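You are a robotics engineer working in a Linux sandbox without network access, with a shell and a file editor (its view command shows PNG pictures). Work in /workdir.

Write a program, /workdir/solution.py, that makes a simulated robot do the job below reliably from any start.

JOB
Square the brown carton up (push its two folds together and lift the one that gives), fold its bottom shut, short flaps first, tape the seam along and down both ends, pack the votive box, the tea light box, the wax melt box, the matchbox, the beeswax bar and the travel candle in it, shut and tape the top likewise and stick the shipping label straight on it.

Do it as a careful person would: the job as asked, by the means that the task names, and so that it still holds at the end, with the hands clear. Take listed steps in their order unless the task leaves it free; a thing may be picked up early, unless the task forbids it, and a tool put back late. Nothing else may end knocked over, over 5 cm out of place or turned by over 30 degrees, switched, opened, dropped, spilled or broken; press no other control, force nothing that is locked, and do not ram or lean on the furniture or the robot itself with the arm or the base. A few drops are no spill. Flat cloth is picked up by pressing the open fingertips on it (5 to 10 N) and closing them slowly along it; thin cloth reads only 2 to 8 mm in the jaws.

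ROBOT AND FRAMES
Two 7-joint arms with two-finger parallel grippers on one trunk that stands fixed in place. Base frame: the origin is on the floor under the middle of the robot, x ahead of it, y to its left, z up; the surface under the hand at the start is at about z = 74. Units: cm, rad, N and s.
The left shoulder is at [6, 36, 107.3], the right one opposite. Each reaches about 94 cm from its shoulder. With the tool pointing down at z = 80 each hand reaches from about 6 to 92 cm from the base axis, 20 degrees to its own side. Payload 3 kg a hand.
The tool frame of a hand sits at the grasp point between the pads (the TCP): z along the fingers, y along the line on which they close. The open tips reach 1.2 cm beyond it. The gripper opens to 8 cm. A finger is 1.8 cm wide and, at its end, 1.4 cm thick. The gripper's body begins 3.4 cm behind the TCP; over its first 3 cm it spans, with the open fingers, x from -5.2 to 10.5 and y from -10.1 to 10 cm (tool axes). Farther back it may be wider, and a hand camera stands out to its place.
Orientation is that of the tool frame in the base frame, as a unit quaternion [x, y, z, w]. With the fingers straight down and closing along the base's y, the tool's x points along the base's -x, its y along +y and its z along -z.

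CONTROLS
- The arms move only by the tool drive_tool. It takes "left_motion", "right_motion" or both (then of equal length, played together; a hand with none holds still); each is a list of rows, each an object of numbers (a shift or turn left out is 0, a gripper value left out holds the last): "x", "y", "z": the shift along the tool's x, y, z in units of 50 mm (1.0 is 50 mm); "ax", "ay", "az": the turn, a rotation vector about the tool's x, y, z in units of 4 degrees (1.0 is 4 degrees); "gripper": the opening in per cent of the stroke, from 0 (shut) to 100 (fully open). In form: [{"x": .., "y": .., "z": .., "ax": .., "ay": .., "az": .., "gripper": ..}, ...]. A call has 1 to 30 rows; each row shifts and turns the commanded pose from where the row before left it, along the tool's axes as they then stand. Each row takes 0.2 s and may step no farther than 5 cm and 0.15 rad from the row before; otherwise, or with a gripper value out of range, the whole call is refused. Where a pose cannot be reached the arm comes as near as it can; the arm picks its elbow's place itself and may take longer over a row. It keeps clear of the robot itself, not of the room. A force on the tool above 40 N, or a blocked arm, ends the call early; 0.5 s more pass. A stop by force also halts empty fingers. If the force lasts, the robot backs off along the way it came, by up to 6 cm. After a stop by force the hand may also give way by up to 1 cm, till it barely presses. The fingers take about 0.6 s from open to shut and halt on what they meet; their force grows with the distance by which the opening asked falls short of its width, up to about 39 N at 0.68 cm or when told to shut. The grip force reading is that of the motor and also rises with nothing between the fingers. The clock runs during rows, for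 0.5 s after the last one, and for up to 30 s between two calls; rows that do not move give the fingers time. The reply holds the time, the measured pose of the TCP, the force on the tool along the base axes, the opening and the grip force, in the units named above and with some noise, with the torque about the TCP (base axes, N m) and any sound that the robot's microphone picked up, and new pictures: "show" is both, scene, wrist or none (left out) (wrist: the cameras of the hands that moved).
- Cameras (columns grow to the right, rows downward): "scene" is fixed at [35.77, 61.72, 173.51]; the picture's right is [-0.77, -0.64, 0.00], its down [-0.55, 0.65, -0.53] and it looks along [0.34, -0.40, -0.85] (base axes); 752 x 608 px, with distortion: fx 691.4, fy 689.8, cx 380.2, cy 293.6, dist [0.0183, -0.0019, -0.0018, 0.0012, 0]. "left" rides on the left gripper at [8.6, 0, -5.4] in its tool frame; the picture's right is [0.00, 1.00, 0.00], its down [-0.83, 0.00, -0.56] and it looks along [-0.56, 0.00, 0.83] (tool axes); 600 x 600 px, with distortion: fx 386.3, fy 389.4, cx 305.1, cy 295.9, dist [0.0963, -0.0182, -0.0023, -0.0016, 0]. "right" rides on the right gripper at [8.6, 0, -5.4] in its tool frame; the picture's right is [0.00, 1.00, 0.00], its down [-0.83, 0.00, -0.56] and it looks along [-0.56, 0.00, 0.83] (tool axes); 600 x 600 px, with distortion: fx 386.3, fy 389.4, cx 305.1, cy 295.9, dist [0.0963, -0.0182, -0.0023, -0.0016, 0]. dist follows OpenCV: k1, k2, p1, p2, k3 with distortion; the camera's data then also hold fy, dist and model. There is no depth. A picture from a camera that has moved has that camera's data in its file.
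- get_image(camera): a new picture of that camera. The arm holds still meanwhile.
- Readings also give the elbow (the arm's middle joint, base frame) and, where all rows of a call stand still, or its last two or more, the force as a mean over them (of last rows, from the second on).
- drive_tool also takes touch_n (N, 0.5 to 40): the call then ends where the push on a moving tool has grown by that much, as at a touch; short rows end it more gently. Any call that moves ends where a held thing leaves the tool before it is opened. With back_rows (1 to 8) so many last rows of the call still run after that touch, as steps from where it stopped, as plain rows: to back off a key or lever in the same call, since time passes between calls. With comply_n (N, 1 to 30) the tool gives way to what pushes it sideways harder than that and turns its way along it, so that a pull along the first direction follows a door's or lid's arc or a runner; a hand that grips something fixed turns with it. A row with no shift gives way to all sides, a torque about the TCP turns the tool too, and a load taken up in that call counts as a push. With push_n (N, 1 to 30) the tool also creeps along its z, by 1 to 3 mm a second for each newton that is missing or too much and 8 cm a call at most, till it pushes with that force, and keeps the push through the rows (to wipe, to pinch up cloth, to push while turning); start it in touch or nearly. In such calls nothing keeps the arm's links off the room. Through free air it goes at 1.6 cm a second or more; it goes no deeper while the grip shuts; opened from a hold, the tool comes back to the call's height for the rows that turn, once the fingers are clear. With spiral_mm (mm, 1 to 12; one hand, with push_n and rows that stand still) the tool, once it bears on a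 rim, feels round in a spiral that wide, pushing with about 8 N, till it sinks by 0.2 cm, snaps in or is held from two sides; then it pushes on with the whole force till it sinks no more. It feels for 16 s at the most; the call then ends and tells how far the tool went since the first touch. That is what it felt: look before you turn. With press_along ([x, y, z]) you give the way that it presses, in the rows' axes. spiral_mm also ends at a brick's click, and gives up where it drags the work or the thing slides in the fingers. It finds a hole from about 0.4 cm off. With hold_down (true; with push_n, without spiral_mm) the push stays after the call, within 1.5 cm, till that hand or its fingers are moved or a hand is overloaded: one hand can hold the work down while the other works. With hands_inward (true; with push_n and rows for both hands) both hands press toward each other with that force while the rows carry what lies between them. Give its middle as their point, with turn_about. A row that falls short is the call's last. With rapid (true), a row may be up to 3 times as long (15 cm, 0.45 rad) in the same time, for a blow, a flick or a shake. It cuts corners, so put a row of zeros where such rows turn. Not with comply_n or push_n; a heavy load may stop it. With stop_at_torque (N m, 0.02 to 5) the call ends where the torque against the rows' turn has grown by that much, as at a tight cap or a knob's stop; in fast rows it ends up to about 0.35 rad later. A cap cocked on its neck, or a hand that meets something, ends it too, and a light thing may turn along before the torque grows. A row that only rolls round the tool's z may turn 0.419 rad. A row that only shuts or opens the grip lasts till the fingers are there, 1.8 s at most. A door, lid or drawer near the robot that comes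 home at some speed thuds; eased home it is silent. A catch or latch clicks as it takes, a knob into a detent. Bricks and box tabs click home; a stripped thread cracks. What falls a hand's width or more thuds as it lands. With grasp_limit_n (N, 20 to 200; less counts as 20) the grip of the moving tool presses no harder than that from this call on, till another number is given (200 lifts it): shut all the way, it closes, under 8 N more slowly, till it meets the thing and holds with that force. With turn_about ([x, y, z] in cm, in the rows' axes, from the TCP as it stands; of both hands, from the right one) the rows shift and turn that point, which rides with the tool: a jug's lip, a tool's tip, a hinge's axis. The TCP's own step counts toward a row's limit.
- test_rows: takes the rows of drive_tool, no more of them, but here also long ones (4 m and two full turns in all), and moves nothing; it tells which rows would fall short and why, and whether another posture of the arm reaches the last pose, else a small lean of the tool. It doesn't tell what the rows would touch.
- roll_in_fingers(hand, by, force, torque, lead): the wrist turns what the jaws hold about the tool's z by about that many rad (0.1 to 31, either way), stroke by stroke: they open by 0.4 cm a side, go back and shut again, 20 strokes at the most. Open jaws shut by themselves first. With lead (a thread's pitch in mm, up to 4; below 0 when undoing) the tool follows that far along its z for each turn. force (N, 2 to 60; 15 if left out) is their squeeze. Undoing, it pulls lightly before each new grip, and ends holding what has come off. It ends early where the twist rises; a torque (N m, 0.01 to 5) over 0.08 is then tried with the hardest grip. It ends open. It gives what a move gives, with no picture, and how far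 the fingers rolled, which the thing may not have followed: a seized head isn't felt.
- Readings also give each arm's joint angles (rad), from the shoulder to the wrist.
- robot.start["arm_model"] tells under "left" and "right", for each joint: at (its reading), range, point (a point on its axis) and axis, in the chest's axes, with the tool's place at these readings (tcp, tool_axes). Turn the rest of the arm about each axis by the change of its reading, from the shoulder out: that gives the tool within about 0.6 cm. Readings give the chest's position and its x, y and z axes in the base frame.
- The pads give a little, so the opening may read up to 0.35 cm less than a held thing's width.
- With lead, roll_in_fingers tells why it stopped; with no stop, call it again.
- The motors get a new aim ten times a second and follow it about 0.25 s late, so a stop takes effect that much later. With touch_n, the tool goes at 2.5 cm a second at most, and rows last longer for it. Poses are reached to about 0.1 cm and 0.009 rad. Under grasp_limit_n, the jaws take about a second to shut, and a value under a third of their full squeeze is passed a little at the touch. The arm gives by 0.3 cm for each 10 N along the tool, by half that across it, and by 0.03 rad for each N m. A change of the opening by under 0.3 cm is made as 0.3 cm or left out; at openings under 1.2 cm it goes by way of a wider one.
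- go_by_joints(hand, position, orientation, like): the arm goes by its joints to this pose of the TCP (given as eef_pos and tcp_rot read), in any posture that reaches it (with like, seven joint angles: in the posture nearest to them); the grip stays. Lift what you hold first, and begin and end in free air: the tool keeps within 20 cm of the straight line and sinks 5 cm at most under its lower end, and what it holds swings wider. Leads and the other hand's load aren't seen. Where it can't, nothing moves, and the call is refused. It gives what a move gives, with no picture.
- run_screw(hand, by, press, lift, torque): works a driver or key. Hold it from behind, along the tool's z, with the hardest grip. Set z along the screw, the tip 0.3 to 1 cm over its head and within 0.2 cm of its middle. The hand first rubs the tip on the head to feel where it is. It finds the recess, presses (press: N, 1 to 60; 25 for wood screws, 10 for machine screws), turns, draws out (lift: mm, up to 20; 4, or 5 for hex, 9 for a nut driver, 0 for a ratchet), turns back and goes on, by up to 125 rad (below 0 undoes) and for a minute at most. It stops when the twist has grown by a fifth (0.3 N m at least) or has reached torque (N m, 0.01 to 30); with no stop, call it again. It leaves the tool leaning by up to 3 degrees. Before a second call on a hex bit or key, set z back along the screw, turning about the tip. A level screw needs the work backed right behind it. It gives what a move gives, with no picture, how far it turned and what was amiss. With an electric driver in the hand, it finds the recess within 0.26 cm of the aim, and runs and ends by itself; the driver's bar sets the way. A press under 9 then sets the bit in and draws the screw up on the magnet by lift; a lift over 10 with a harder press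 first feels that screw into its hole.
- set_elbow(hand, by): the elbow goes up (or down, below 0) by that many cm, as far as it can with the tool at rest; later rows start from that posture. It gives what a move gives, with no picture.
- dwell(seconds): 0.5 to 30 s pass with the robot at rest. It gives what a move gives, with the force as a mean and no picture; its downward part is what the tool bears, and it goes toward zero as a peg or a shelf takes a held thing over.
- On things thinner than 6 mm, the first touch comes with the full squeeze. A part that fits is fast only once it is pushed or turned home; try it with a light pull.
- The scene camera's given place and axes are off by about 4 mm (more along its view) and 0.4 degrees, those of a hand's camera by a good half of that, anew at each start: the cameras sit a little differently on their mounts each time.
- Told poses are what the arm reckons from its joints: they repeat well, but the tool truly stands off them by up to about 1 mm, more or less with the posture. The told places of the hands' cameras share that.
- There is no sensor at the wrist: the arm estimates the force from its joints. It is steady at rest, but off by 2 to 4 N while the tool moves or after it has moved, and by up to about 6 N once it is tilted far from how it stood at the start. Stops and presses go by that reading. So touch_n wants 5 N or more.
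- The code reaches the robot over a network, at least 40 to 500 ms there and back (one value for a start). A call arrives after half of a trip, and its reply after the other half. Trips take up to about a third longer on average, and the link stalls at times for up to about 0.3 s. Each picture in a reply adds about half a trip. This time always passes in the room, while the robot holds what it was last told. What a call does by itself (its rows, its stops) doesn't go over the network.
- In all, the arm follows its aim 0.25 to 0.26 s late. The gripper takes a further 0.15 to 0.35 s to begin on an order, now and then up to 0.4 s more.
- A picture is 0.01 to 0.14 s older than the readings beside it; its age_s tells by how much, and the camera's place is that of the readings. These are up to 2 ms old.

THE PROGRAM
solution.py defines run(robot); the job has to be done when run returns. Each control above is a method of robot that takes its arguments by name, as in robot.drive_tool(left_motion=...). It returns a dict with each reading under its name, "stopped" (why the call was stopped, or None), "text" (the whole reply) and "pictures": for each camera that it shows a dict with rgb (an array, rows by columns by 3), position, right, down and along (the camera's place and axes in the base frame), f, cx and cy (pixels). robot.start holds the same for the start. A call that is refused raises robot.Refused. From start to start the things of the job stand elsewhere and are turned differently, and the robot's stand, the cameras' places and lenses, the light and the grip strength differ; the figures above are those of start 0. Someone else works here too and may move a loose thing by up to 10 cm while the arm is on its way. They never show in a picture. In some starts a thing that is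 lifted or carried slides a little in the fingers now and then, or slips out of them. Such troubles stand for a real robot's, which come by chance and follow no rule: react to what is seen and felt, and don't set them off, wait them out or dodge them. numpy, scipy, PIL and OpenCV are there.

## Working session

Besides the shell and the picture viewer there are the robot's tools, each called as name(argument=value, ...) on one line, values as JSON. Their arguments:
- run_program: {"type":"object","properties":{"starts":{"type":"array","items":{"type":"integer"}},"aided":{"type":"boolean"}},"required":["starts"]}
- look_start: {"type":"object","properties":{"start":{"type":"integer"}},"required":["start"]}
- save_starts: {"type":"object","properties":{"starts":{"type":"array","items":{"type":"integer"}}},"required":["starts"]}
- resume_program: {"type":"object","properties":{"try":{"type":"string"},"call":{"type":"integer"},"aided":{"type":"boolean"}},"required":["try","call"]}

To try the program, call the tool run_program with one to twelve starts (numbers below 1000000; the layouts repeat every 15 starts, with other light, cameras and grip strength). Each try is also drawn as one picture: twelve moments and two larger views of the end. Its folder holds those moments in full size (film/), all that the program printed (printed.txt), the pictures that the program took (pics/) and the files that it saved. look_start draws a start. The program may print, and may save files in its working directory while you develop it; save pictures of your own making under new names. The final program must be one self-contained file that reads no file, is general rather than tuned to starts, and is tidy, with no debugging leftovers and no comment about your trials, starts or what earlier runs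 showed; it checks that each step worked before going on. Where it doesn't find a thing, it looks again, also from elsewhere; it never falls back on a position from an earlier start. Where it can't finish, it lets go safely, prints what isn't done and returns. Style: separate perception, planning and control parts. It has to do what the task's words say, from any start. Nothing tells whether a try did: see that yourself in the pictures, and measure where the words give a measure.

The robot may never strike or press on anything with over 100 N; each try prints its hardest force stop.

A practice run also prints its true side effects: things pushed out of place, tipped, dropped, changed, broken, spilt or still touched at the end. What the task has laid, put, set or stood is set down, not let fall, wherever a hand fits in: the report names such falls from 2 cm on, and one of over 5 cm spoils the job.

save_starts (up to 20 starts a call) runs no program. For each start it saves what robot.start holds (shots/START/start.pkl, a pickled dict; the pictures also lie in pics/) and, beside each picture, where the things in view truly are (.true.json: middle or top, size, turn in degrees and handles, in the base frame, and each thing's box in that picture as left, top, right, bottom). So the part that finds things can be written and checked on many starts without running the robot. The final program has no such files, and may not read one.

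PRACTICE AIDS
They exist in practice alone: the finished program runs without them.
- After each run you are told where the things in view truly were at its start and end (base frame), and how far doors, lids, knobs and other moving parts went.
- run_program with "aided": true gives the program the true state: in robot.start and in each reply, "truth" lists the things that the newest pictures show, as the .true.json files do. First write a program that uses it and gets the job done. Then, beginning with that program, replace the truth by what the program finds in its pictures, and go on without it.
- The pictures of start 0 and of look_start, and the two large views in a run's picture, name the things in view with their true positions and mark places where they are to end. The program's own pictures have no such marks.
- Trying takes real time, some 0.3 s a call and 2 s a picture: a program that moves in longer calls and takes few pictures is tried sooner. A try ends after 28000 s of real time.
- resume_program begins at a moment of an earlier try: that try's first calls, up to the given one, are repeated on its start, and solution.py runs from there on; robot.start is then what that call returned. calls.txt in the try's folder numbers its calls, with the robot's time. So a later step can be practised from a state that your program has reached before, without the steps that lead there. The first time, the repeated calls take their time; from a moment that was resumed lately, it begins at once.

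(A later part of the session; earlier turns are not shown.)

```bash
cd /workdir/dev; sed -n 331,630p d_control.py
```

```text
    level = Pose(arms.aim[RIGHT].p - 12 * e2 + 4 * Z, pinch.R)
    arms.move(RIGHT, level, Pose(level.p + 4 * e1 - 12 * e2 + 6 * Z, rot(e2, -40) @ tool_axes(-Z, -e2)))
    leaning = arms.aim[LEFT]
    arms.press(LEFT, [leaning.turned(e2, tilt - 18, leaning.at(0, 0, TIP)).shifted(0.9 * (abs(sin(tilt)) - sin(18)) * Z)
                      for tilt in sweep(18, -29, 4)], 12, -Z)
    arms.press(LEFT, [arms.aim[LEFT]] * 8, 25, -Z, hold_down=True)


def hold_seam(arms, top):
    """Hold down long flaps that already lie shut."""
    e1, e2, _ = top.R.T
    hold = Pose.placing([0, 0, TIP], top.at(-2, 0, 0.2), rot(e2, -29) @ tool_axes(-Z, -e1), 8)
    arms.swing({LEFT: [hold.shifted(15 * Z), hold.shifted(3 * Z)]})
    arms.move(LEFT, hold, step=0.7)
    arms.press(LEFT, [arms.aim[LEFT]] * 8, 25, -Z, hold_down=True)


def hold_left_flap(arms, top):
    """Take the left hand off the seam and hold the carton down beside it."""
    e1, e2, _ = top.R.T
    side = Pose.placing([0.9, 0, TIP], top.at(0, 6.3, 0), rot(e1, -35) @ tool_axes(-Z, e2), 8)
    lifted = arms.aim[LEFT].shifted(4 * Z)
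    arms.move(LEFT, lifted, step=0.7)
    arms.travel({LEFT: [lifted.shifted(14 * e2 + 2 * Z), side.shifted(10 * e2 + 6 * Z), side.shifted(3 * Z)]})
    arms.move(LEFT, side.shifted(0.2 * Z), step=0.7)
    arms.press(LEFT, [arms.aim[LEFT]] * 8, 22, -Z, hold_down=True)


class Taping:
    """One strip from the gun in the right hand: up the far wall, along the seam toward the robot, down the near wall.

    The gun rips as tape pays out and snaps as it is cut. It twists in the jaws if pressed hard, so its pressure is
    set by how far the hand is told into the card, and it passes both corners with room to spare.
    """

    END, TAIL = LONG / 2 + CARD, 5.0
    START = END + ROLLER_RADIUS + 2.5, -TAIL - 0.2, 87

    def __init__(self, arms, top):
        self.arms, self.top, self.grip, self.handle = arms, top, GUN_GRASP, arms.jaw(RIGHT)
        self.e1, self.e2 = top.R[:, 0], top.R[:, 1]
        self.attached = False

    def gun(self, along, height, slope):
        return gun_frame(self.top.at(along, 0, height), -self.e1, slope) * self.grip

    def roller(self):
        return self.top.local((self.arms.pose(RIGHT) * self.grip.inverse()).p)

    def roll(self, *stations, **options):
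        """Take the roller through places (along, height, slope); gives whether tape paid out on the way."""
        self.arms.move(RIGHT, *[self.gun(*station) for station in stations], **options)
        return self.listen()

    def listen(self):
        tlog(self, "")  #D
        sounds = [sound for sound in self.arms.heard() if sound in ("rip", "snap")]
        self.attached = sounds[-1] == "rip" if sounds else self.attached
        if abs(self.arms.jaw(RIGHT) - self.handle) > 0.3:
            raise Failed("the gun has turned in the fingers")
        return "rip" in sounds

    def approach(self):
        """Raise the gun about its heavy head, which would sag in the fingers if lifted level, and carry it low to the far wall."""
        arms, start = self.arms, self.gun(*self.START)
        low = carried_low(Pose(start.p - 4 * self.e2, rot(self.e1, -40) @ start.R), self.grip, 1.0)
        arms.move(RIGHT, *gun_turn(arms.aim[RIGHT], low.R, self.grip, 0.3), step=2.5, turn=5)
        arms.travel({RIGHT: [beside(self.top, low), low, start]}, step=2.5)

    def allow_for(self, grip):
        """Go on with the gun as it now sits in the fingers."""
        self.grip = grip
        self.arms.travel({RIGHT: [self.gun(*self.START)]}, step=1.5)

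    def lay(self):
        self.up_far_wall()
        self.along_seam()
        self.down_near_wall()
        self.cut()

    def up_far_wall(self):
        arms, wall, low = self.arms, self.END + ROLLER_RADIUS, -self.TAIL - 0.2
        self.roll((wall + 1.2, low, 87), step=0.7)
        free = arms.torque(RIGHT) @ self.e2
        for along in sweep(wall + 1.2, wall - 2.4, 0.3):
            if self.roll((along, low, 87)) or free - arms.torque(RIGHT) @ self.e2 > 0.3:
                break
        else:
            raise Failed("the roller does not meet the far wall")
        say("|touch")  #D
        for bite in (1.0, 1.5, 2.0):
            self.roll((along - bite, low + 0.3 * bite, 87), step=0.3)
            if self.attached:
                break
        if not self.roll((along - bite, ROLLER_RADIUS + 0.8, 87), step=0.5):
            raise Failed("no tape was laid on the far wall")

    def along_seam(self):
        say("|top")  #D
        self.roll((self.END - 0.7, ROLLER_RADIUS + 0.8, 87), (self.END - 0.9, ROLLER_RADIUS - 0.3, 87), step=0.4)
        for along, slope in ((self.END - 1.2, 87), (self.END - 2.0, 88), (5, 95)):
            self.roll((along, self.roller()[2] - 0.3, slope), step=0.6)
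        # The roller now bears on the top, whose height is known: that tells where the handle really sits in the jaws.
        self.grip = self.grip.shifted((ROLLER_RADIUS - 0.05 - self.roller()[2]) * X)
        hold_left_flap(self.arms, self.top)
        height = ROLLER_RADIUS - 0.4
        if not self.roll((0, height, 80), (-5, height, 80), (1 - self.END, height, 70), step=0.6):
            raise Failed("no tape was laid along the seam")

    def down_near_wall(self):
        say("|near")  #D
        arms, clear, height = self.arms, -self.END - ROLLER_RADIUS - 1.0, ROLLER_RADIUS - 0.2
        self.roll((-self.END - 0.4, height, 68), (clear, height, 65), step=0.4)
        self.roll(*[(clear, 0.2, slope) for slope in sweep(65, 0, 5)], (clear, -0.5, 0))
        arms.press(RIGHT, [arms.aim[RIGHT].shifted(-0.7 * Z)], 8, self.e1, step=0.07)
        self.listen()
        if self.roller()[2] > -0.6:
            raise Failed("the roller is caught on the near corner")
        arms.shift(RIGHT, (-self.TAIL - self.roller()[2]) * Z, step=0.5)
        if not self.listen():
            raise Failed("no tape was laid on the near wall")

    def cut(self):
        """Tip the gun about its roller till the blade crosses the taut tape."""
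        say("|cut")  #D
        arms = self.arms
        axle = (arms.aim[RIGHT] * self.grip.inverse()).p
        for turn in (30, 10, 10, 5, 5, 5, 5, 5):
            if not self.attached:
                break
            arms.move(RIGHT, *[arms.aim[RIGHT].turned(self.e2, angle, axle).shifted(-angle / 200 * Z) for angle in sweep(0, turn, 3)])
            self.listen()
        if self.attached:
            raise Failed("the tape was not cut")
        arms.shift(RIGHT, -4 * self.e1, step=0.8)
        arms.forget_aim(RIGHT)


def take_gun(arms, grasp):
    arms.move(RIGHT, grasp.shifted(4 * Z), grasp, step=1.5)
    arms.set_jaw(RIGHT, 0)
    if not 1.7 < arms.jaw(RIGHT) < 2.7:
        raise Failed("the fingers did not close on the gun's handle")


def return_gun(arms, place, grip, top):
    """Carry the gun round the right side of the carton to just over its place."""
    way = gun_turn(gun_grasp(place, grip), arms.aim[RIGHT].R, grip, 4.5)
    arms.travel({RIGHT: [beside(top, arms.aim[RIGHT].shifted(Z)), *way[::-1]]}, step=2.5, turn=5)


def tow_gun(arms, way):
    """Pinch the gun's roller and draw it along the table."""
    arms.swing({RIGHT: [way[0].backed(26), way[0].backed(4)]})
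    arms.move(RIGHT, way[0], step=0.5, touch_n=10)
    arms.set_jaw(RIGHT, 0)
    if not 2 < arms.jaw(RIGHT) < 3:
        raise Failed("the fingers did not close on the gun's roller")
    arms.move(RIGHT, *[pose.opened(None) for pose in way[1:]], step=1.5)
    arms.set_jaw(RIGHT, way[0].jaw)
    arms.shift(RIGHT, 8 * Z)


def carry_gun(arms, grasp, lane):
    """Take the gun that was just gripped over its place; if it has far to turn, it does so at y = `lane`."""
    lifted, goal = arms.aim[RIGHT].shifted(9 * Z), grasp.shifted(9 * Z)
    arms.move(RIGHT, lifted, step=2.5)
    if turn_between(lifted.R, goal.R) > 30:
        spot = [min(lifted.p[0], 70), lane, lifted.p[2]]
        arms.move(RIGHT, lifted.shifted((lane - lifted.p[1]) * Y), Pose(spot, lifted.R), step=2.5)
        arms.swing({RIGHT: [Pose(spot, goal.R)]}, turn=6)
    arms.travel({RIGHT: [goal]}, step=2.5)


def lay_gun_down(arms, grasp):
    arms.move(RIGHT, grasp.shifted(2.5 * Z), step=1)
    arms.follow({RIGHT: [grasp.shifted(-0.3 * Z)]}, step=0.3, touch_n=10)
    say(f"gun{arms.pose(RIGHT).p[2] - grasp.p[2]:.1f}")  #D
    arms.set_jaw(RIGHT, 6)
    arms.shift(RIGHT, 8 * Z)


def turn_over(arms, carton, station, confirm):
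    """Clamp the long walls and roll the carton onto its taped bottom.

    Fingertips hold only where they lie nearly flat on the wall; a hand that is pitched down more merely backs it.
    """
    depth, half = 8.4, SHORT / 2 + CARD
    start, end = carton.top.shifted(-(depth + 0.15) * Z), station.shifted((depth - 0.1) * Z)

    def hands(axle, roll, left_pitch, right_pitch, play=-0.6):
        e1, e2, upper = axle.R[:, 0], axle.R[:, 1], 0.9 * Z
        left, right = tool_axes(-e2, Z), rot(e2, roll) @ tool_axes(e2, -Z)
        return {hand: Pose.placing(upper @ R + [0, 0, TIP], axle.p + SIDE[hand] * (half + play) * e2 + upper, rot(e1, SIDE[hand] * pitch) @ R, jaw)
                for hand, R, pitch, jaw in ((LEFT, left, left_pitch, 0), (RIGHT, right, right_pitch, 8))}

    def ways(*stages):
        return {hand: [hands(*stage)[hand] for stage in stages] for hand in HANDS}

    for hand in HANDS:
        arms.jump(hand, Pose(start.at(-2, 23 * SIDE[hand], 24), DOWN if hand == LEFT else tool_axes(-Z, -Y)))
    arms.travel({hand: [pose.shifted(14 * Z), pose.shifted(5 * Z)] for hand, pose in hands(start, 0, 8, 42, 4).items()})
    confirm()
    arms.travel(ways((start, 0, 8, 42, 3)))
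    arms.drive(ways((start, 0, 8, 42)), step=0.5)
    up, over = start.at_height(TABLE + 23), end.at_height(TABLE + 23)
    arms.drive(ways((up, 0, 8, 42)), step=1.5)
    arms.drive(ways(*[(up, 0, 8, pitch) for pitch in sweep(42, 0, 4)], *[(up, 0, pitch, 0) for pitch in sweep(8, 25, 4)]))
    arms.drive(ways(*[(between(up, over, roll / 180), roll, 25, 0) for roll in sweep(0, 180, 5)], (over, 180, 25, 4), (over, 180, 25, 9)))
    arms.drive(ways((end.shifted(2 * Z), 180, 25, 9)), step=1.5)
    arms.drive(ways((end, 180, 25, 9)), step=0.4)
    arms.drive(ways((end, 180, 25, 9, 3)), step=0.6)
    arms.drive(ways((end.shifted(26 * Z), 180, 25, 25, 12)))


def flare_long_flaps(arms, carton, confirm):
    """Bend the long flaps far out, so that they stay clear of the hand that packs."""
    rim, (e1, e2, _) = carton.rim, carton.rim.R.T
    first = {LEFT: -carton.flaps[LEFT_FLAP] - 10, RIGHT: -carton.flaps[RIGHT_FLAP] - 10}

    def touch(hand, bend):
        side = SIDE[hand]
        R = rot(e1, -side * 15) @ tool_axes(-Z, side * e2)
        return on_flap(rim.at(0, side * (SHORT / 2 + CARD), 0), side * e2, R, max(bend, first[hand]), 6)

    ready = {hand: touch(hand, first[hand]) for hand in HANDS}
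    arms.swing({hand: [pose.shifted(12 * Z + 8 * SIDE[hand] * e2), pose.shifted(5 * Z)] for hand, pose in ready.items()})
    confirm()
    arms.drive({hand: [pose] for hand, pose in ready.items()}, step=1.5)
    arms.drive({hand: [touch(hand, bend) for bend in (*sweep(min(first.values()), 115, 5), *sweep(115, 50, 6))] for hand in HANDS})
    arms.drive({hand: [arms.aim[hand].shifted(10 * Z)] for hand in HANDS})


def holds(arms, name):
    return arms.jaw(LEFT) > min(SIZE[name]) - 0.5


def grasp_good(arms, name, grasp):
    """Close on the good from the hover, and lift it off the table."""
    arms.move(LEFT, grasp.backed(5), step=1.5)
    why = arms.follow({LEFT: [grasp]}, step=0.5, touch_n=10)
    if why and arms.aim[LEFT].apart(grasp, 3) > 0.7:
        raise Stopped(why)
    arms.set_jaw(LEFT, 0, grasp_limit_n=20)
    if not holds(arms, name) or arms.jaw(LEFT) > grasp.jaw - 0.5:
        raise Failed(f"the fingers did not close on the {name}")
    arms.shift(LEFT, 3 * Z + unit(SHOULDER[LEFT] - grasp.p), step=1)


def set_down(arms, name, goal, feel=True):
    """Lower the held good till it bears on what is under it, and let it go."""
    arms.travel({LEFT: [goal.shifted(2.5 * Z)]}, step=2)
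    if not holds(arms, name):
        raise Failed(f"the {name} slipped out of the fingers")
    if not arms.follow({LEFT: [goal.shifted(0.5 * Z)]}, step=0.4, touch_n=10) and feel:
        arms.follow({LEFT: [goal.shifted(-0.8 * Z)]}, step=0.12, touch_n=7)
    say(f"{name[:3]}{arms.pose(LEFT).p[2] - goal.p[2]:.1f}")  #D
    arms.set_jaw(LEFT, arms.jaw(LEFT) + 1.5)


def push_aside(arms, floor):
    """Push the box just set down to the right wall, where the hand has no room to set it."""
    R = arms.aim[LEFT].R
    start, end = Pose(floor.at(0, 5.0, 4.2), R), Pose(floor.at(0, 1.2, 4.2), R)
    arms.shift(LEFT, 3.7 * Z, step=1)
    arms.move(LEFT, start.shifted(2.5 * Z).opened(0), start, step=1)
    arms.move(LEFT, end, step=0.5)
    arms.shift(LEFT, floor.R[:, 1] + Z, step=1)


def take_label(arms, label):
    """Pinch the label's free end and peel it off the feeder."""
    forward, pinch = label.R[:, 0], label_pinch(label)
    arms.travel({RIGHT: [pinch.shifted(-5 * forward - 0.5 * Z)]})
    arms.move(RIGHT, pinch.shifted(-0.5 * Z), pinch, step=1)
    arms.set_jaw(RIGHT, 0)
    rep(arms, "label")  #D
    arms.shift(RIGHT, -2 * forward + 2 * Z, step=0.4)
    arms.shift(RIGHT, -5 * forward + 14 * Z, step=1)


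def stick_label(arms, place, lowest):
    """Set the label's far end on the carton, lay it down toward the robot, and slide the finger out from under it."""
    e1, first = place.R[:, 0], laying_pose(place, 58)
    arms.travel({RIGHT: [first.shifted(6 * Z).opened(0), first.shifted(Z)]}, step=2.5)
    arms.move(RIGHT, first, step=0.4)
    arms.move(RIGHT, *[laying_pose(place, slope) for slope in (*sweep(58, 30, 3), *sweep(30, lowest, 1.5), 14.5)])
    arms.move(RIGHT, *[arms.aim[RIGHT].shifted(0.25 * Z).opened(1.6)] * 2)
    arms.shift(RIGHT, -4.5 * e1, step=0.3)
    arms.shift(RIGHT, -3 * e1 + 8 * Z, step=1)


def smooth_label(arms, label):
    """Stroke the label down from end to end with the shut fingertips."""
    e1 = label.R[:, 0]
    start = Pose.placing([0.9, 0, TIP], label.at(LABEL_LENGTH / 2 - 1.5, -1, 0), rot(e1, 20) @ label_axes(e1, 90), 0)
    arms.travel({RIGHT: [start.shifted(8 * Z), start.shifted(0.6 * Z)]})
    arms.press(RIGHT, [arms.aim[RIGHT]] * 6, 8, -Z)
    arms.press(RIGHT, [arms.aim[RIGHT].shifted((3 - LABEL_LENGTH) * e1)], 8, -Z, step=0.4)
    arms.shift(RIGHT, 6 * Z, step=1.5)
```

```bash
cd /workdir/dev; cat e_job.py
```

```text
from d_control import *  #D
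from b_see import *  #D


# ======================================================================================================================
# The job: look, plan, act, and check each step
# ======================================================================================================================

GOODS_LOOKS = [((56, 44, 120), (72, 44)), ((58, 22, 116), (78, 22)), ((58, 62, 116), (76, 60)),
               ((70, 46, 114), (78, 36)), ((44, 36, 114), (62, 36)), ((58, 12, 118), (72, -4))]
CARTON_LOOKS = [((54, 14, 122), (72, 7)), ((52, 28, 120), (70, 18)), ((58, 6, 118), (74, -4))]
TOOL_LOOKS = [((56, -26, 120), (74, -26)), ((60, -42, 114), (78, -38)), ((58, -12, 116), (76, -18)), ((48, -34, 114), (68, -30)),
              ((78, -18, 108), (80, 10))]


class Job:
    """What is known of the table, and the steps that change it."""

    def __init__(self, robot):
        self.arms = Arms(robot)
        self.white, self.goods, self.packed = {}, {}, []
        self.carton = self.gun = self.gun_place = self.gun_seat = self.gun_slid = self.feeder = self.station = self.table_end = None
        self.taped, self.put_back = False, None

    # Looking ----------------------------------------------------------------------------------------------------------

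    def view(self, hand):
        reply = self.arms.picture(hand)
        view = View(reply, hand, self.white.get(hand))
        self.white[hand] = view.white
        keep(reply, hand, view)  #D
        return view

    def look(self, hand, eye, target):
        self.arms.rise(106, [hand])
        self.arms.jump(hand, eye_pose(eye, (*target, TABLE)[:3]))
        return self.view(hand)

    def park(self, hand):
        self.arms.rise(106, [hand])
        self.arms.jump(hand, PARK[hand])

    def gun_parts(self):
        return [self.gun.carry(part) for part in GUN_PARTS] if self.gun else []

    def loose_parts(self):
        return self.gun_parts() + [pose.carry(good_shape(name)) for name, pose in self.goods.items()]

    def lookalikes(self):
        """What has a colour like that of card."""
        return self.gun_parts()[1:2] + [pose.carry(good_shape(name)) for name, pose in self.goods.items() if name in (CANDLE, BEESWAX)]

    def note_goods(self, view):
        """Update the places of the goods that this view shows, and give their names. One in another's place is mistaken for it."""
        found = find_goods(view, [name for name in SLOTS if name not in self.packed], self.gun_parts() + self.carton_cover())
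        unseen = [pose for name, pose in self.goods.items() if name not in found]
        found = {name: pose for name, pose in found.items() if all(np.linalg.norm(pose.p - other.p) > 2.8 for other in unseen)}
        self.goods.update(found)
        return set(found)

    def carton_cover(self):
        return self.carton.parts() if isinstance(self.carton, StandingCarton) else []

    def find_goods(self, names):
        missing = set(names)
        for eye, target in GOODS_LOOKS:
            missing -= self.note_goods(self.look(LEFT, eye, target))
            if not missing:
                return
        for name in missing:
            self.goods.pop(name, None)
        raise Failed(f"the {' and the '.join(sorted(missing))} cannot be found")

    def find_gun(self):
        for eye, target in TOOL_LOOKS:
            gun, quality = fit_gun(self.look(RIGHT, eye, target), self.gun, self.carton_cover())
            cmp_flat("red tape gun", gun, quality)  #D
            if quality > 0.55:
                self.gun = gun
                return
        raise Failed("the tape gun cannot be found")

    def find_label(self):
        for eye, target in TOOL_LOOKS:
            label, quality = fit_label(self.look(RIGHT, eye, target))
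            cmp_flat("shipping label", label, quality)  #D
            if quality > 0.8:
                return label
        raise Failed("the label cannot be found")

    def find_carton(self, guess, offsets=((-20, 22), (-24, 19), (-8, 28)), hands=HANDS):
        """Fit the carton to views from both sides, and from other places if it does not fit."""
        standing = isinstance(guess, StandingCarton)
        middle = guess.rim.p if standing else guess.middle
        for x, y in offsets:
            eyes = {hand: (max(middle[0] + x, 40), np.clip(middle[1], 0, 16) + SIDE[hand] * y, max(middle[2] + 23, 112)) for hand in hands}
            views = [self.look(hand, eye, middle - 3 * Z) for hand, eye in eyes.items()]
            carton, quality = (fit_standing_carton(views, guess, self.lookalikes()) if standing
                               else fit_lying_carton(views, guess, self.lookalikes()))
            cmp_carton(carton, quality, views)  #D
            if quality > 0.5 and carton.values[0] > TABLE_EDGE:
                self.carton, self.taped = carton, standing and seam_taped(views, carton.top)
                return carton
        raise Failed("the carton is not where or as it should be")

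    def confirm_carton(self):
        """From just above the carton: has anybody moved it since it was looked at?"""
        share = agreement([self.view(hand) for hand in HANDS], self.carton.parts(), self.lookalikes())
        if share < 0.8: say(f"confirm {share:.2f}")  #D
        if share < 0.2:
            raise Failed("the carton has moved")

    # Trying again -----------------------------------------------------------------------------------------------------

    def let_go(self, hands=HANDS):
        """Put back what is held, and take the hands clear."""
        arms, put_back, self.put_back = self.arms, self.put_back, None
        for hand in hands:
            arms.forget_aim(hand)
        try:
            if put_back:
                put_back()
        except Failed as why:
            print(f"Could not put it back: {why}")
            failed(self)  #D
        for hand in hands:
            if arms.aim[hand].p[2] < 105:
                arms.set_jaw(hand, min(arms.jaw(hand) + 1.5, 8))
                arms.follow({hand: [arms.aim[hand].backed(4)]}, step=1)
        with contextlib.suppress(Stopped):
            arms.rise(108, hands)

    def persist(self, step, *arguments, tries=3, hands=HANDS):
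        """Do a step that begins by looking and ends by checking, anew where it fails."""
        for _ in range(tries - 1):
            try:
                return step(*arguments)
            except Failed as why:
                print(f"Trying again: {why}")
                failed(self)  #D
                self.let_go(hands)
        return step(*arguments)

    # The goods --------------------------------------------------------------------------------------------------------

    def over_carton(self):
        """The height at which a hand with a good passes over the carton."""
        return np.vstack(self.carton.parts())[:, 2].max() + 6.5

    def pick(self, name, grip):
        """Hover over the good, look at it once more, and take it."""
        arms, good = self.arms, self.goods[name]
        hover = (good * grip).backed(8).opened(8)
        high = hover.at_height(max(hover.p[2], self.over_carton(), 90))
        high = high.shifted(max(0, 2 - spare_reach(LEFT, high)) * unit(SHOULDER[LEFT] - high.p))
        arms.rise(high.p[2], [LEFT])
        arms.swing({LEFT: [high, hover]})
        before = dict(self.goods)
        seen = self.note_goods(self.view(LEFT))
        cmp_flat(name, self.goods[name] if name in seen else None, 0)  #D
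        if name not in seen or any(np.linalg.norm(self.goods[n].p - before[n].p) > 2.2 for n in seen & set(before)):
            raise Failed(f"things are not where they were near the {name}")
        turn = 0 if name == CANDLE else wrap(self.goods[name].yaw - good.yaw, 90 if name == VOTIVE else 180)
        self.goods[name] = Pose.level(*self.goods[name].p, good.yaw + turn)
        grasp = self.goods[name] * grip
        self.put_back = lambda: self.drop_off(name, grasp)
        grasp_good(arms, name, grasp)

    def drop_off(self, name, grasp):
        """Take the good that is in the fingers back to where it stood."""
        if holds(self.arms, name):
            if np.linalg.norm((self.arms.aim[LEFT].p - grasp.p)[:2]) > 4:
                self.arms.rise(self.over_carton(), [LEFT])
                self.arms.swing({LEFT: [grasp.opened(None).at_height(self.arms.aim[LEFT].p[2])]})
            set_down(self.arms, name, grasp.opened(None))

    def move_good(self, name, grip, place):
        self.pick(name, grip)
        goal = (place * grip).opened(None)
        height = max(self.over_carton(), goal.p[2] + 6)
        self.arms.rise(height, [LEFT])
        self.arms.swing({LEFT: [goal.at_height(height)]}, step=3, turn=6)
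        set_down(self.arms, name, goal)
        self.put_back, self.goods[name] = None, place
        self.arms.move(LEFT, self.arms.aim[LEFT].backed(6), step=1.5)

    def packing_obstacles(self):
        return cloud(self.carton_cover() or StandingCarton(True, *self.station.p[:2], 0, 90, 0, -58, 0, -58).parts())

    def plan_fetch(self, awkward):
        """The move of one good that brings those named nearer to being ready for packing."""
        present, reserved = cloud(self.carton.parts() + self.gun_parts()), self.packing_obstacles()
        if not self.carton_cover():
            brace = [brace_pose(self.carton).carry(box(*corners)) for corners in hand_boxes(0)[:3]]
            reserved = np.vstack([reserved, cloud(self.carton.shifted(4 * self.carton.across).parts() + brace)])
        return plan_fetch(awkward, self.goods, present, reserved, self.table_end)

    def lay_out_goods(self):
        """While the carton is still flat, fetch the goods that the hand could not get at once it stands."""
        for _ in range(8):
            hidden = hidden_goods(self.goods, self.packing_obstacles())
            fetch = hidden and self.plan_fetch(hidden)
            if not fetch:
                return
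            try:
                self.move_good(*fetch)
            except Failed as why:
                print(f"Trying again: {why}")
                failed(self)  #D
                self.let_go()
            self.find_goods(SLOTS)

    def make_room(self, carton, lane):
        """Fetch the goods away that stand where the left hand is to brace the carton."""
        for name in list(self.goods):
            fetch = brace_room(carton, lane, goods_cloud({name: self.goods[name]})) < 0.1 and self.plan_fetch([name])
            if fetch:
                say(f"room {name}")  #D
                self.move_good(*fetch)
                self.park(LEFT)

    def ready_grip(self, name):
        """The grip that takes the good for packing, once it or its neighbours have been moved to allow one."""
        for _ in range(5):
            self.find_goods([name])
            merit, grip = packing_grip(name, self.goods[name], np.vstack([self.packing_obstacles(), goods_cloud(self.goods, name)]))
            if merit > 0:
                return grip
            fetch = self.plan_fetch([name])
            if not fetch:
                break
            self.move_good(*fetch)
        raise Failed(f"there is no way to take the {name}")

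    def pack_good(self, name):
        arms, floor = self.arms, self.carton.floor
        self.pick(name, self.ready_grip(name))
        goal = (slot_pose(self.carton, name) * grip_on(name, *SLOTS[name][2:])).opened(None)
        try:
            arms.rise(self.over_carton(), [LEFT])
            arms.swing({LEFT: [goal.at_height(self.over_carton())]}, step=3, turn=6)
            set_down(arms, name, goal, feel=name != TEA)
        except Failed as why:
            failed(self)  #D
            arms.forget_aim(LEFT)
            lost = "left the tool" in str(why) or not holds(arms, name)
            if not lost or np.linalg.norm((arms.aim[LEFT].p - goal.p)[:2]) > 3:
                raise
            print(f"The {name} has slipped into the carton: {why}")
        self.put_back = None
        self.packed.append(name)
        del self.goods[name]
        if name == TEA:
            push_aside(arms, floor)
        arms.shift(LEFT, 4 * Z, step=1)
        arms.rise(101, [LEFT])
        see_packed(self, name)  #D

    def pack(self):
        self.persist(self.flare)
        self.park(RIGHT)
        for name in SLOTS:
            self.persist(self.pack_good, name, tries=4)

    # The carton -------------------------------------------------------------------------------------------------------

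    def survey(self):
        self.find_gun()
        self.gun_place, self.feeder = self.gun, self.find_label().carry(FEEDER)
        self.park(RIGHT)
        self.table_end = find_table_end(self.look(LEFT, *GOODS_LOOKS[0]))
        self.find_goods(SLOTS)
        self.table_end = max(self.table_end, *(good.p[1] + 3 for good in self.goods.values()))
        say(f"end {self.table_end:.1f}")  #D
        for eye, target in CARTON_LOOKS:
            view = self.look(LEFT, eye, target)
            guess = find_flat_carton(view)
            carton, quality = fit_lying_carton([view], guess, self.lookalikes(), flat=True) if guess else (None, 0.0)
            cmp_carton(carton, quality, [view]) if guess else None  #D
            if quality > 0.6:
                self.carton, self.station = carton, plan_station(self.gun, cloud(self.gun_parts()))
                return
        raise Failed("the carton cannot be found")

    def open_up(self):
        carton = self.find_carton(self.carton)
        for _ in range(2):
            if carton.skew < 6 and plan_lane(carton, cloud(self.loose_parts()))[1] < 0.7:
                by = plan_drag(carton, cloud(self.loose_parts()))
                say(f"drag {by[:2]}")  #D
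                drag_flat_carton(self.arms, carton, by)
                carton = self.find_carton(carton.shifted(by))
        if carton.skew < 25:
            lane = plan_lane(carton, cloud(self.loose_parts()))[2]
            by = plan_opening_shift(carton, lane, cloud(self.loose_parts()))
            self.make_room(carton.shifted(by, 35), lane)
            self.arms.swing({hand: [pose.shifted(22 * Z), pose.shifted(12 * Z)] for hand, pose in fold_fingers(carton, lane).items()})
            self.confirm_carton()
            open_folds(self.arms, carton, fold_fingers(carton, lane), by)
            if self.find_carton(carton.shifted(by, 38)).skew < 25:
                raise Failed("the carton did not open")

    def square(self):
        if self.carton.skew < 25:
            self.persist(self.open_up)
        elif self.find_carton(self.carton).skew < 25:
            raise Failed("the carton has fallen flat")
        if self.carton.skew < 70:
            lane = plan_creasing_lane(self.carton, cloud(self.loose_parts()))
            self.make_room(self.carton, lane)
            set_creases(self.arms, self.carton, lane, self.confirm_carton)
            if self.find_carton(self.carton.shifted(0, 83)).skew < 70:
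                raise Failed("the carton does not stay square")

    def stand(self):
        if isinstance(self.carton, LyingCarton):
            carton, self.station = self.find_carton(self.carton), plan_station(self.gun, cloud(self.loose_parts()))
            self.park(LEFT)
            stand_up(self.arms, carton, self.station, self.confirm_carton)
            self.carton = StandingCarton(False, *self.station.p[:2], 0, carton.skew, 0, 0, 0, 0)
        self.find_carton(self.carton)

    def shut(self):
        """Shut the upper end, which the left hand then holds down."""
        carton = self.find_carton(self.carton)
        long = carton.flaps[[LEFT_FLAP, RIGHT_FLAP]]
        if min(long) > 72:
            return hold_seam(self.arms, carton.top)
        if max(long) < 20:
            fold_short_flaps(self.arms, carton, self.confirm_carton)
            carton = self.find_carton(carton.with_flaps(78, long.mean()))
            if min(carton.flaps[[FAR_FLAP, NEAR_FLAP]]) < 45:
                raise Failed("a short flap did not stay down")
        shut_long_flaps(self.arms, carton, self.confirm_carton)
        carton = self.find_carton(carton.with_flaps(90, 90), ((-4, 30), (4, 28), (-10, 32)), [RIGHT])
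        if min(carton.flaps[[LEFT_FLAP, RIGHT_FLAP]]) < 70:
            raise Failed("a long flap is not shut")

    def refit_gun(self, view):
        gun, quality = fit_gun(view, self.gun, self.carton_cover())
        cmp_flat("red tape gun", gun, quality)  #D
        if quality < 0.5 or gun.apart(self.gun) > 2.5:
            raise Failed("the tape gun is not where it was seen")
        self.gun = gun

    def bring_gun_back(self, obstacles):
        """Carry a stray gun to its place, or else tow it to where its handle can be taken."""
        arms, (x, y, _) = self.arms, self.gun.p
        self.refit_gun(self.look(RIGHT, (min(x, 77), min(y - 22, -18), 108), self.gun.p))
        merit, grip = carrying_grip(self.gun, self.gun_place, obstacles)
        say(f"stray {self.gun.p[0]:.0f},{self.gun.p[1]:.0f},{self.gun.yaw:.0f} m{merit:.1f}")  #D
        if merit < 0:
            return tow_gun(arms, plan_tow(self.gun, self.gun_place, obstacles))
        grasp, goal = gun_grasp(self.gun, grip), gun_grasp(self.gun_place, grip).opened(None)
        arms.swing({RIGHT: [grasp.shifted(28 * Z), grasp.shifted(10 * Z)]})
        take_gun(arms, grasp)
        self.put_back = lambda: lay_gun_down(arms, arms.aim[RIGHT].at_height(goal.p[2]))
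        carry_gun(arms, goal, self.carton.rim.p[1] - 34)
        lay_gun_down(arms, goal)
        self.put_back = None

    def tidy_gun(self, leeway=4):
        """See to it that the gun lies at its place, or within `leeway` of it and ready to be taken."""
        for _ in range(5):
            self.find_gun()
            off = self.gun.apart(self.gun_place)
            obstacles = np.vstack([cloud([*self.carton.parts(), self.feeder]), goods_cloud(self.goods)])
            if off < 4 or off < leeway and judge_grip(gun_grasp(self.gun).opened(6), obstacles, RIGHT) > 0:
                return
            self.bring_gun_back(obstacles)
        raise Failed("the tape gun does not get back to its place")

    def pick_gun(self):
        self.tidy_gun(14)
        grasp = gun_grasp(self.gun).opened(8)
        self.arms.swing({RIGHT: [grasp.shifted(28 * Z), grasp.shifted(13 * Z)]})
        self.refit_gun(self.view(RIGHT))
        take_gun(self.arms, gun_grasp(self.gun).opened(6))
        self.gun_seat = fit_gun_seat(self.view(RIGHT), self.arms.pose(RIGHT))[0]
        self.gun_slid, self.put_back = np.zeros(4), self.put_gun_back

    def gun_slide(self):
        """How far the gun has slid and turned in the fingers since it was taken. Turned far, its handle covers the lens."""
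        if self.arms.jaw(RIGHT) < 1.5:
            raise Failed("the gun has slipped out of the fingers")
        seat, quality = fit_gun_seat(self.view(RIGHT), self.arms.pose(RIGHT), self.gun_seat)
        self.gun_slid = seat - self.gun_seat if quality > 0.7 else np.r_[self.gun_slid[:3], -25]
        if abs(self.gun_slid[0]) > 0.5 or abs(self.gun_slid[3]) > 2: say(f"slide{self.gun_slid[0]:.1f},{self.gun_slid[3]:.0f}q{quality:.1f}")  #D
        return self.gun_slid

    def put_gun_back(self):
        return_gun(self.arms, self.gun_place, gun_grip(self.gun_slide()), self.carton.top)
        lay_gun_down(self.arms, gun_grasp(self.gun_place, gun_grip(self.gun_slide() * [1, 1, 1, 0])))
        self.gun, self.put_back = self.gun_place, None

    def bring_gun(self):
        """Bring the gun to the far wall, held about as it was taken."""
        self.pick_gun()
        taping = Taping(self.arms, self.carton.top)
        taping.approach()
        along, _, _, turn = self.gun_slide()
        if abs(along) > 1.5 or abs(turn) > 10:
            raise Failed("the gun has slid in the fingers")
        if abs(along) > 0.5 or abs(turn) > 2.5:
            taping.allow_for(gun_grip(self.gun_slid))
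        return taping

    def shut_and_tape(self):
        self.shut()
        self.persist(self.bring_gun, tries=5, hands=[RIGHT]).lay()
        try:
            self.put_gun_back()
        except Failed as why:
            print(f"Trying again: {why}")
            failed(self)  #D
            self.let_go([RIGHT])
        self.arms.shift(LEFT, 4 * Z, step=1)
        if min(self.find_carton(self.carton).flaps[[LEFT_FLAP, RIGHT_FLAP]]) < 72 or not self.taped:
            raise Failed("the tape does not hold the flaps")

    def turn_upright(self):
        if not self.carton.upright:
            self.station = plan_station(self.gun, cloud(self.loose_parts()))
            turn_over(self.arms, self.find_carton(self.carton), self.station, self.confirm_carton)
            self.carton = StandingCarton(True, *self.station.p[:2], 0, 90, 0, 0, 0, 0)
        self.find_carton(self.carton)
        if self.taped:
            self.carton = StandingCarton(False, *self.carton.values[:4], 90, 90, 90, 90)
            raise Failed("the carton still stands bottom up")

    def flare(self):
        carton = self.find_carton(self.carton)
        flare_long_flaps(self.arms, carton, self.confirm_carton)
        if max(self.find_carton(carton.with_flaps(0, -58)).flaps[[LEFT_FLAP, RIGHT_FLAP]]) > -40:
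            raise Failed("the long flaps do not stay out of the way")

    def pick_label(self, place):
        arms, label = self.arms, self.find_label()
        pinch = label_pinch(label)
        hover = pinch.shifted(17 * Z - 8 * label.R[:, 0])
        for posture in LABEL_POSTURES:
            arms.jump(RIGHT, hover, posture)
            if arms.reaches(RIGHT, [pinch.shifted(-5 * label.R[:, 0]), pinch, hover, laying_pose(place, 58), laying_pose(place, 14)]):
                break
        seen, quality = fit_label(self.view(RIGHT))
        cmp_flat("shipping label", seen, quality)  #D
        if quality < 0.6 or seen.apart(label) > 2.5:
            raise Failed("the label is not where it was seen")
        take_label(arms, between(label, seen, 0.5))

    def put_label_on(self):
        arms, top = self.arms, self.find_carton(self.carton).top
        place = top * LABEL_PLACE
        arms.swing({LEFT: [Pose(top.at(0, 14, 16), tool_axes(-Z, top.R[:, 1]), 8)]})
        hold_left_flap(arms, top)
        self.pick_label(place)
        self.view(RIGHT)  #D
        for lowest, shift in ((14, 0), (12, 0.6), (11.5, -0.3)):
            stick_label(arms, place.shifted(shift * top.R[:, 1]), lowest)
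            stuck, quality = fit_label(self.view(RIGHT), place.p[2])
            if quality > 0.5 and stuck.apart(place) < 6:
                break
            print("Trying again: the label has stayed on the finger")
        else:
            raise Failed("the label does not come off the finger")
        smooth_label(arms, between(place, stuck, 0.5))
        arms.shift(LEFT, 4 * Z, step=1)
        self.park(LEFT)

    def check_label(self):
        place = self.carton.top * LABEL_PLACE
        for eye in (place.at(-14, -8, 28), place.at(-6, -16, 28), place.at(-18, 2, 30)):
            stuck, quality = fit_label(self.look(RIGHT, eye, place.p), place.p[2])
            cmp_flat("shipping label", stuck, quality); say(f"label off {place.local(stuck.p).round(1)} {stuck.yaw - place.yaw:.1f}" if stuck else "")  #D
            if quality > 0.6 and stuck.apart(place) < 3:
                return
        raise Failed("the label does not lie straight on the carton")


def run(robot):
    job = Job(robot)
    steps = [("find the things", job.survey, 2),
             ("lay the goods out", job.lay_out_goods, 2),
             ("square the carton up", job.square, 3),
             ("stand it bottom up", job.stand, 3),
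             ("shut and tape the bottom", job.shut_and_tape, 3),
             ("put the tape gun aside", job.tidy_gun, 3),
             ("turn the carton over", job.turn_upright, 3),
             ("pack the goods", job.pack, 1),
             ("shut and tape the top", job.shut_and_tape, 3),
             ("stick the label on", job.put_label_on, 3),
             ("get the label straight", job.check_label, 1),
             ("put the tape gun back", job.tidy_gun, 3)]
    steps = restore(job, steps)  #D
    for done, (what, step, tries) in enumerate(steps):
        if stage(job, what): return  #D
        try:
            job.persist(step, tries=tries)
        except Failed as why:
            failed(job)  #D
            print(f"Stopped: {why}. Not done: {'; '.join(what for what, _, _ in steps[done:])}.")
            job.let_go()
            return
    job.park(RIGHT)
    print("The carton is packed, taped and labelled.")
```

```bash
cd /workdir/dev; cat dbg2.py build.py lg dl last.py ed.py tv.py; python build.py; python -c "import ast;ast.parse(open('../solution.py').read())"; wc -l ../solution.py
```

```text
import os, pickle, sys, traceback
from c_plan import *  #D
DBG = dict(calls=0, shots=[], truth={}, resume=None, until=None, line=[], n=0, abort=False)
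def say(s, end='; '):
    with open('log.txt', 'a') as f: f.write(s + end)
def count(control):
    DBG['calls'] += 1
    if DBG['calls'] > 1200: raise SystemExit
def where(): return '<'.join(f'{t.name}' for t in reversed(traceback.extract_stack()[-7:-2]) if t.name not in ('follow','drive','move','shift','press','travel','swing','persist','run','<module>'))
def note(arms, why):
    if 'changed by as much' not in str(why): say(f"!{DBG['calls']} {where()}: {str(why)[:130]}")
def rep(a, tag=''):
    say(tag + ' ' + ' '.join((f"{h[0].upper()}{a.pose(h).p.round(1).tolist()}" if not tag else '') + f"F{a.force(h).round().astype(int).tolist()}w{a.jaw(h):.1f}" for h in HANDS).replace(', ', ','))
def tlog(t, tag):
    a = t.arms; r = t.roller()
    if r[0] > 12.8 and not a.sounds: return
    say(f"{r[0]:.1f},{r[2]:.1f}T{a.torque(RIGHT)@t.e2:.1f}F{a.force(RIGHT)[2]:.0f}" + (f"w{a.jaw(RIGHT):.1f}" if abs(a.jaw(RIGHT)-2.2) > 0.1 else '') + ''.join(s[0] for s in a.sounds), end=' ')
def keep(reply, hand, view):
    T = reply.get('truth') or []
    T = {t['name']: t for t in (T['things'] if isinstance(T, dict) else T)}
    DBG['shots'] = DBG['shots'][-1:] + [T]; DBG['n'] = DBG['calls']
    pickle.dump((dict(reply), hand, view.white), open(f"v{DBG['calls']:03d}{hand[0]}.pkl", 'wb'))
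def cmp_flat(name, pose, q):
    t = DBG['shots'][-1].get(name); n = name.split()[-1 if name[0] in 'rs' else 0][:3]
    if pose is None: return say(f"{n}@{DBG['n']} unseen")
    if not t: return say(f"{n} q{q:.2f}") if 0 < q < 0.7 else None
    e = (pose.p - t['centre'])[:2]; a = 0 if name == CANDLE else wrap(pose.yaw - t['yaw'], 90)
    if np.abs(e).max() > 0.45 or abs(a) > 3: say(f"{n} e{e[0]:.1f},{e[1]:.1f},{a:.0f}" + (f" q{q:.2f}" if q else ''))
def cmp_carton(c, q, views):
    T = {}
    for s in DBG['shots'][-len(views):]: T.update(s)
    o = f"C@{DBG['n']} q{q:.2f} " + ','.join(f'{v:.1f}' if i < 2 else f'{v:.0f}' for i, v in enumerate(c.values))
    try:
        t = T['brown carton']; w = [s['now'] for n, s in T.items() if n.endswith(('left wall', 'right wall'))]
        th = w[0] if w else 180 - T['brown carton back wall']['now']
        if isinstance(c, LyingCarton):
            e = c.hinge + 11 * c.across - t['centre']; o += f" e{e[0]:.1f},{e[1]:.1f},{wrap(c.values[2]-t['yaw']-90):.0f},{c.skew-th:.0f}"
        else:
            e1 = heading(wrap(t['yaw'], 180)); f = np.array(t['centre']); e2 = np.cross(Z, e1)
            n = np.sign((c.rim.p - f) @ e2); e = c.rim.p - (f + n * e2 * (0.2 + 8 * sin(th)) + heading(t['yaw']) * 8 * cos(th))
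            o += f" e{e[0]:.1f},{e[1]:.1f},{wrap(c.values[2]-t['yaw'],180):.0f} th{th:.0f} " 
        if np.abs(e[:2]).max() < 0.45 and q > 0.7: o = f"C{DBG['n']} " + (f"{c.values[0]:.0f},{c.values[1]:.0f},{c.values[2]:.0f} s{th:.0f}")
    except Exception: pass
    say(o)
def failed(job):
    e = sys.exc_info()[1]; say(f"\nFAILED@{DBG['calls']} {str(e)[:70]} " + ' '.join([f'{t.name}:{t.lineno}' for t in traceback.extract_tb(e.__traceback__)][1:-1])); rep(job.arms)
    if DBG['abort']: raise SystemExit
def see_packed(job, name):
    job.view(LEFT); t = DBG['shots'][-1].get(name)
    if t and (abs(job.carton.floor.local(t['centre'])[0]) > 0.9 or t['tilt'] > 3 or abs(job.carton.floor.local(t['centre'])[1] - (-3.5 if name == TEA else SLOTS[name][0])) > 0.5): say(f"in {job.carton.floor.local(t['centre']).round(1).tolist()} y{wrap(t['yaw']-job.carton.floor.yaw-90,90):.0f} t{t['tilt']}".replace(', ', ','))
def stage(job, what):
    say(f"\n[{DBG['calls']}] {what.split()[0]}:", end=' ')
    pickle.dump({k: plain(v) for k, v in job.__dict__.items() if k not in ('arms', 'put_back')}, open(f"state{DBG['calls']}.pkl", 'wb'))
    DBG.setdefault('stages', []).append(what); pickle.dump(what, open(f"what{DBG['calls']}.pkl", 'wb'))
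    return DBG['until'] is not None and DBG['until'] in what
def plain(v):
    if isinstance(v, dict): return {k: plain(x) for k, x in v.items()}
    if isinstance(v, Pose): return ('Pose', v.p, v.R)
    if isinstance(v, LyingCarton): return ('LyingCarton', *v.values)
    if isinstance(v, StandingCarton): return ('StandingCarton', v.upright, *v.values)
    return v
def unplain(v):
    if isinstance(v, dict): return {k: unplain(x) for k, x in v.items()}
    return globals()[v[0]](*v[1:]) if isinstance(v, tuple) else v
def restore(job, steps):
    if not DBG['resume']: return steps
    folder, n = DBG['resume']; DBG['calls'] = n
    job.__dict__.update(unplain(pickle.load(open(f'/workdir/runs/{folder}/state{n}.pkl', 'rb'))))
    what = pickle.load(open(f'/workdir/runs/{folder}/what{n}.pkl', 'rb'))
    return steps[[s[0] for s in steps].index(what):]
"""build.py [final] [key=value ...] -> /workdir/solution.py"""
import sys,re,os
os.chdir('/workdir/dev'); final='final' in sys.argv; out=[]
for f in ['a_core','b_see','c_plan']+([] if final else ['dbg2'])+['d_control','e_job']:
    L=[l for l in open(f+'.py').read().split('\n') if not (l.endswith('#D') and (final or l.startswith('from ')))]
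    out.append('\n'.join(L).strip('\n'))
s='\n\n\n'.join(out)+'\n'
if not final: s+=''.join(f"DBG[{a.split('=')[0]!r}] = {a.split('=',1)[1]}\n" for a in sys.argv[1:])
open('/workdir/solution.py','w').write(s); compile(s,'solution','exec'); print(len(s.split('\n')),'lines')
#!/bin/bash
# lg RUN : compact logs
cd /workdir/runs; for d in $1*; do echo "== $d"; sed -E 's/ [0-9.-]+,[0-9.-]+T[0-9.-]+F[0-9-]+[rs]*//g; s/C[0-9]+ [0-9,-]+ s(8[6-9]|2); //g; s/\|touch; \|top; \|near; \|cut; /TAPED /; s/ \(the readings[^;]*;[^;]*//; s/; the commanded[^;]*//; s/the force on the tool passed its limit at/F/g; s/(tea|vot|tra|wax|mat|bee|gun)-?0\.[0-5]; //g; s/ label F[^;]*;//' $d/log.txt | tr '\n' ' ' | cut -c1-1800; echo; done
#!/bin/bash
cd /workdir/runs; d=$(ls -d $1*); sed -E 's/^FAILED@[0-9]+ the gun has slipped[^;]*;[^;]*;//; s/gun@[0-9]+ unseen; //g; s/gun q0.[0-4][0-9]; //g; s/gun e-?0\.[0-9],-?0\.[0-9],-?[01] q0.[789][0-9]; //g; s/ \(the readings[^;]*;[^;]*//; s/; the commanded[^;]*//' $d/log.txt | cut -c1-600; echo; date
"""last.py RUN n1 n2 ... [cols w]: montage of kept views"""
from tv import *
run=sys.argv[1]; fs=sorted(glob.glob(f'/workdir/runs/{run}*/v*.pkl')); print([f.split('/')[-1][1:-4] for f in fs] if len(fs)<40 else '')
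sel=[f for k in sys.argv[2].split(',') for f in ([fs[int(k[1:])]] if k[0]=='i' else [g for g in fs if g.split('/')[-1][1:4]==k.zfill(3)])]
ims=[]
for f in sel:
    r,h,w=pickle.load(open(f,'rb')); ims.append(np.ascontiguousarray(r['pictures'][h]['rgb'][...,::-1]))
show(ims,*map(int,sys.argv[3:]))
def sub(f,a,b,n=1):
    s=open('/workdir/dev/'+f).read(); assert s.count(a)>=1,(f,a); open('/workdir/dev/'+f,'w').write(s.replace(a,b) if n==0 else s.replace(a,b,n))
import sys,pickle,glob
from b_see import *
from tsee import overlay
def load(run,n):
    f=glob.glob(f'/workdir/runs/{run}*/v{n:03d}*.pkl')[0]; r,h,w=pickle.load(open(f,'rb')); return View(r,h,w),r
def tru(r):
    T=r.get('truth') or []; return {t['name']:t for t in (T['things'] if isinstance(T,dict) else T)}
def show(ims,cols=4,w=330):
    ims=[cv2.resize(i,(w,w),interpolation=cv2.INTER_AREA) for i in ims]; ims+=[ims[0]*0]*(-len(ims)%cols)
    cv2.imwrite('/workdir/dev/m.png',np.vstack([np.hstack(ims[i:i+cols]) for i in range(0,len(ims),cols)]))
def loadpic(run,name,white=None):
    import json
    f=glob.glob(f'/workdir/runs/{run}*/pics/{name}.json')[0]; d=json.load(open(f)); hand=name.split('_')[1]
    d['rgb']=cv2.imread(f[:-4]+'png')[...,::-1]
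    R=np.column_stack([d[k] for k in ('right','down','along')]); Rc=np.array([[0,1,0],[-.83,0,-.56],[-.56,0,.83]]).T
    Rt=Rotation.from_matrix(R@Rc.T); p=np.array(d['position'])-Rt.apply([8.6,0,-5.4]); r={'pictures':{hand:d}}
    for h in HANDS: r.update({h+'_eef_pos':p if h==hand else [0,0,300],h+'_tcp_rot':Rt.as_quat(),h+'_gripper_width':8,h+'_elbow':np.array([0,0,320])})
    return View(r,hand,white)
2219 lines
2218 ../solution.py
```

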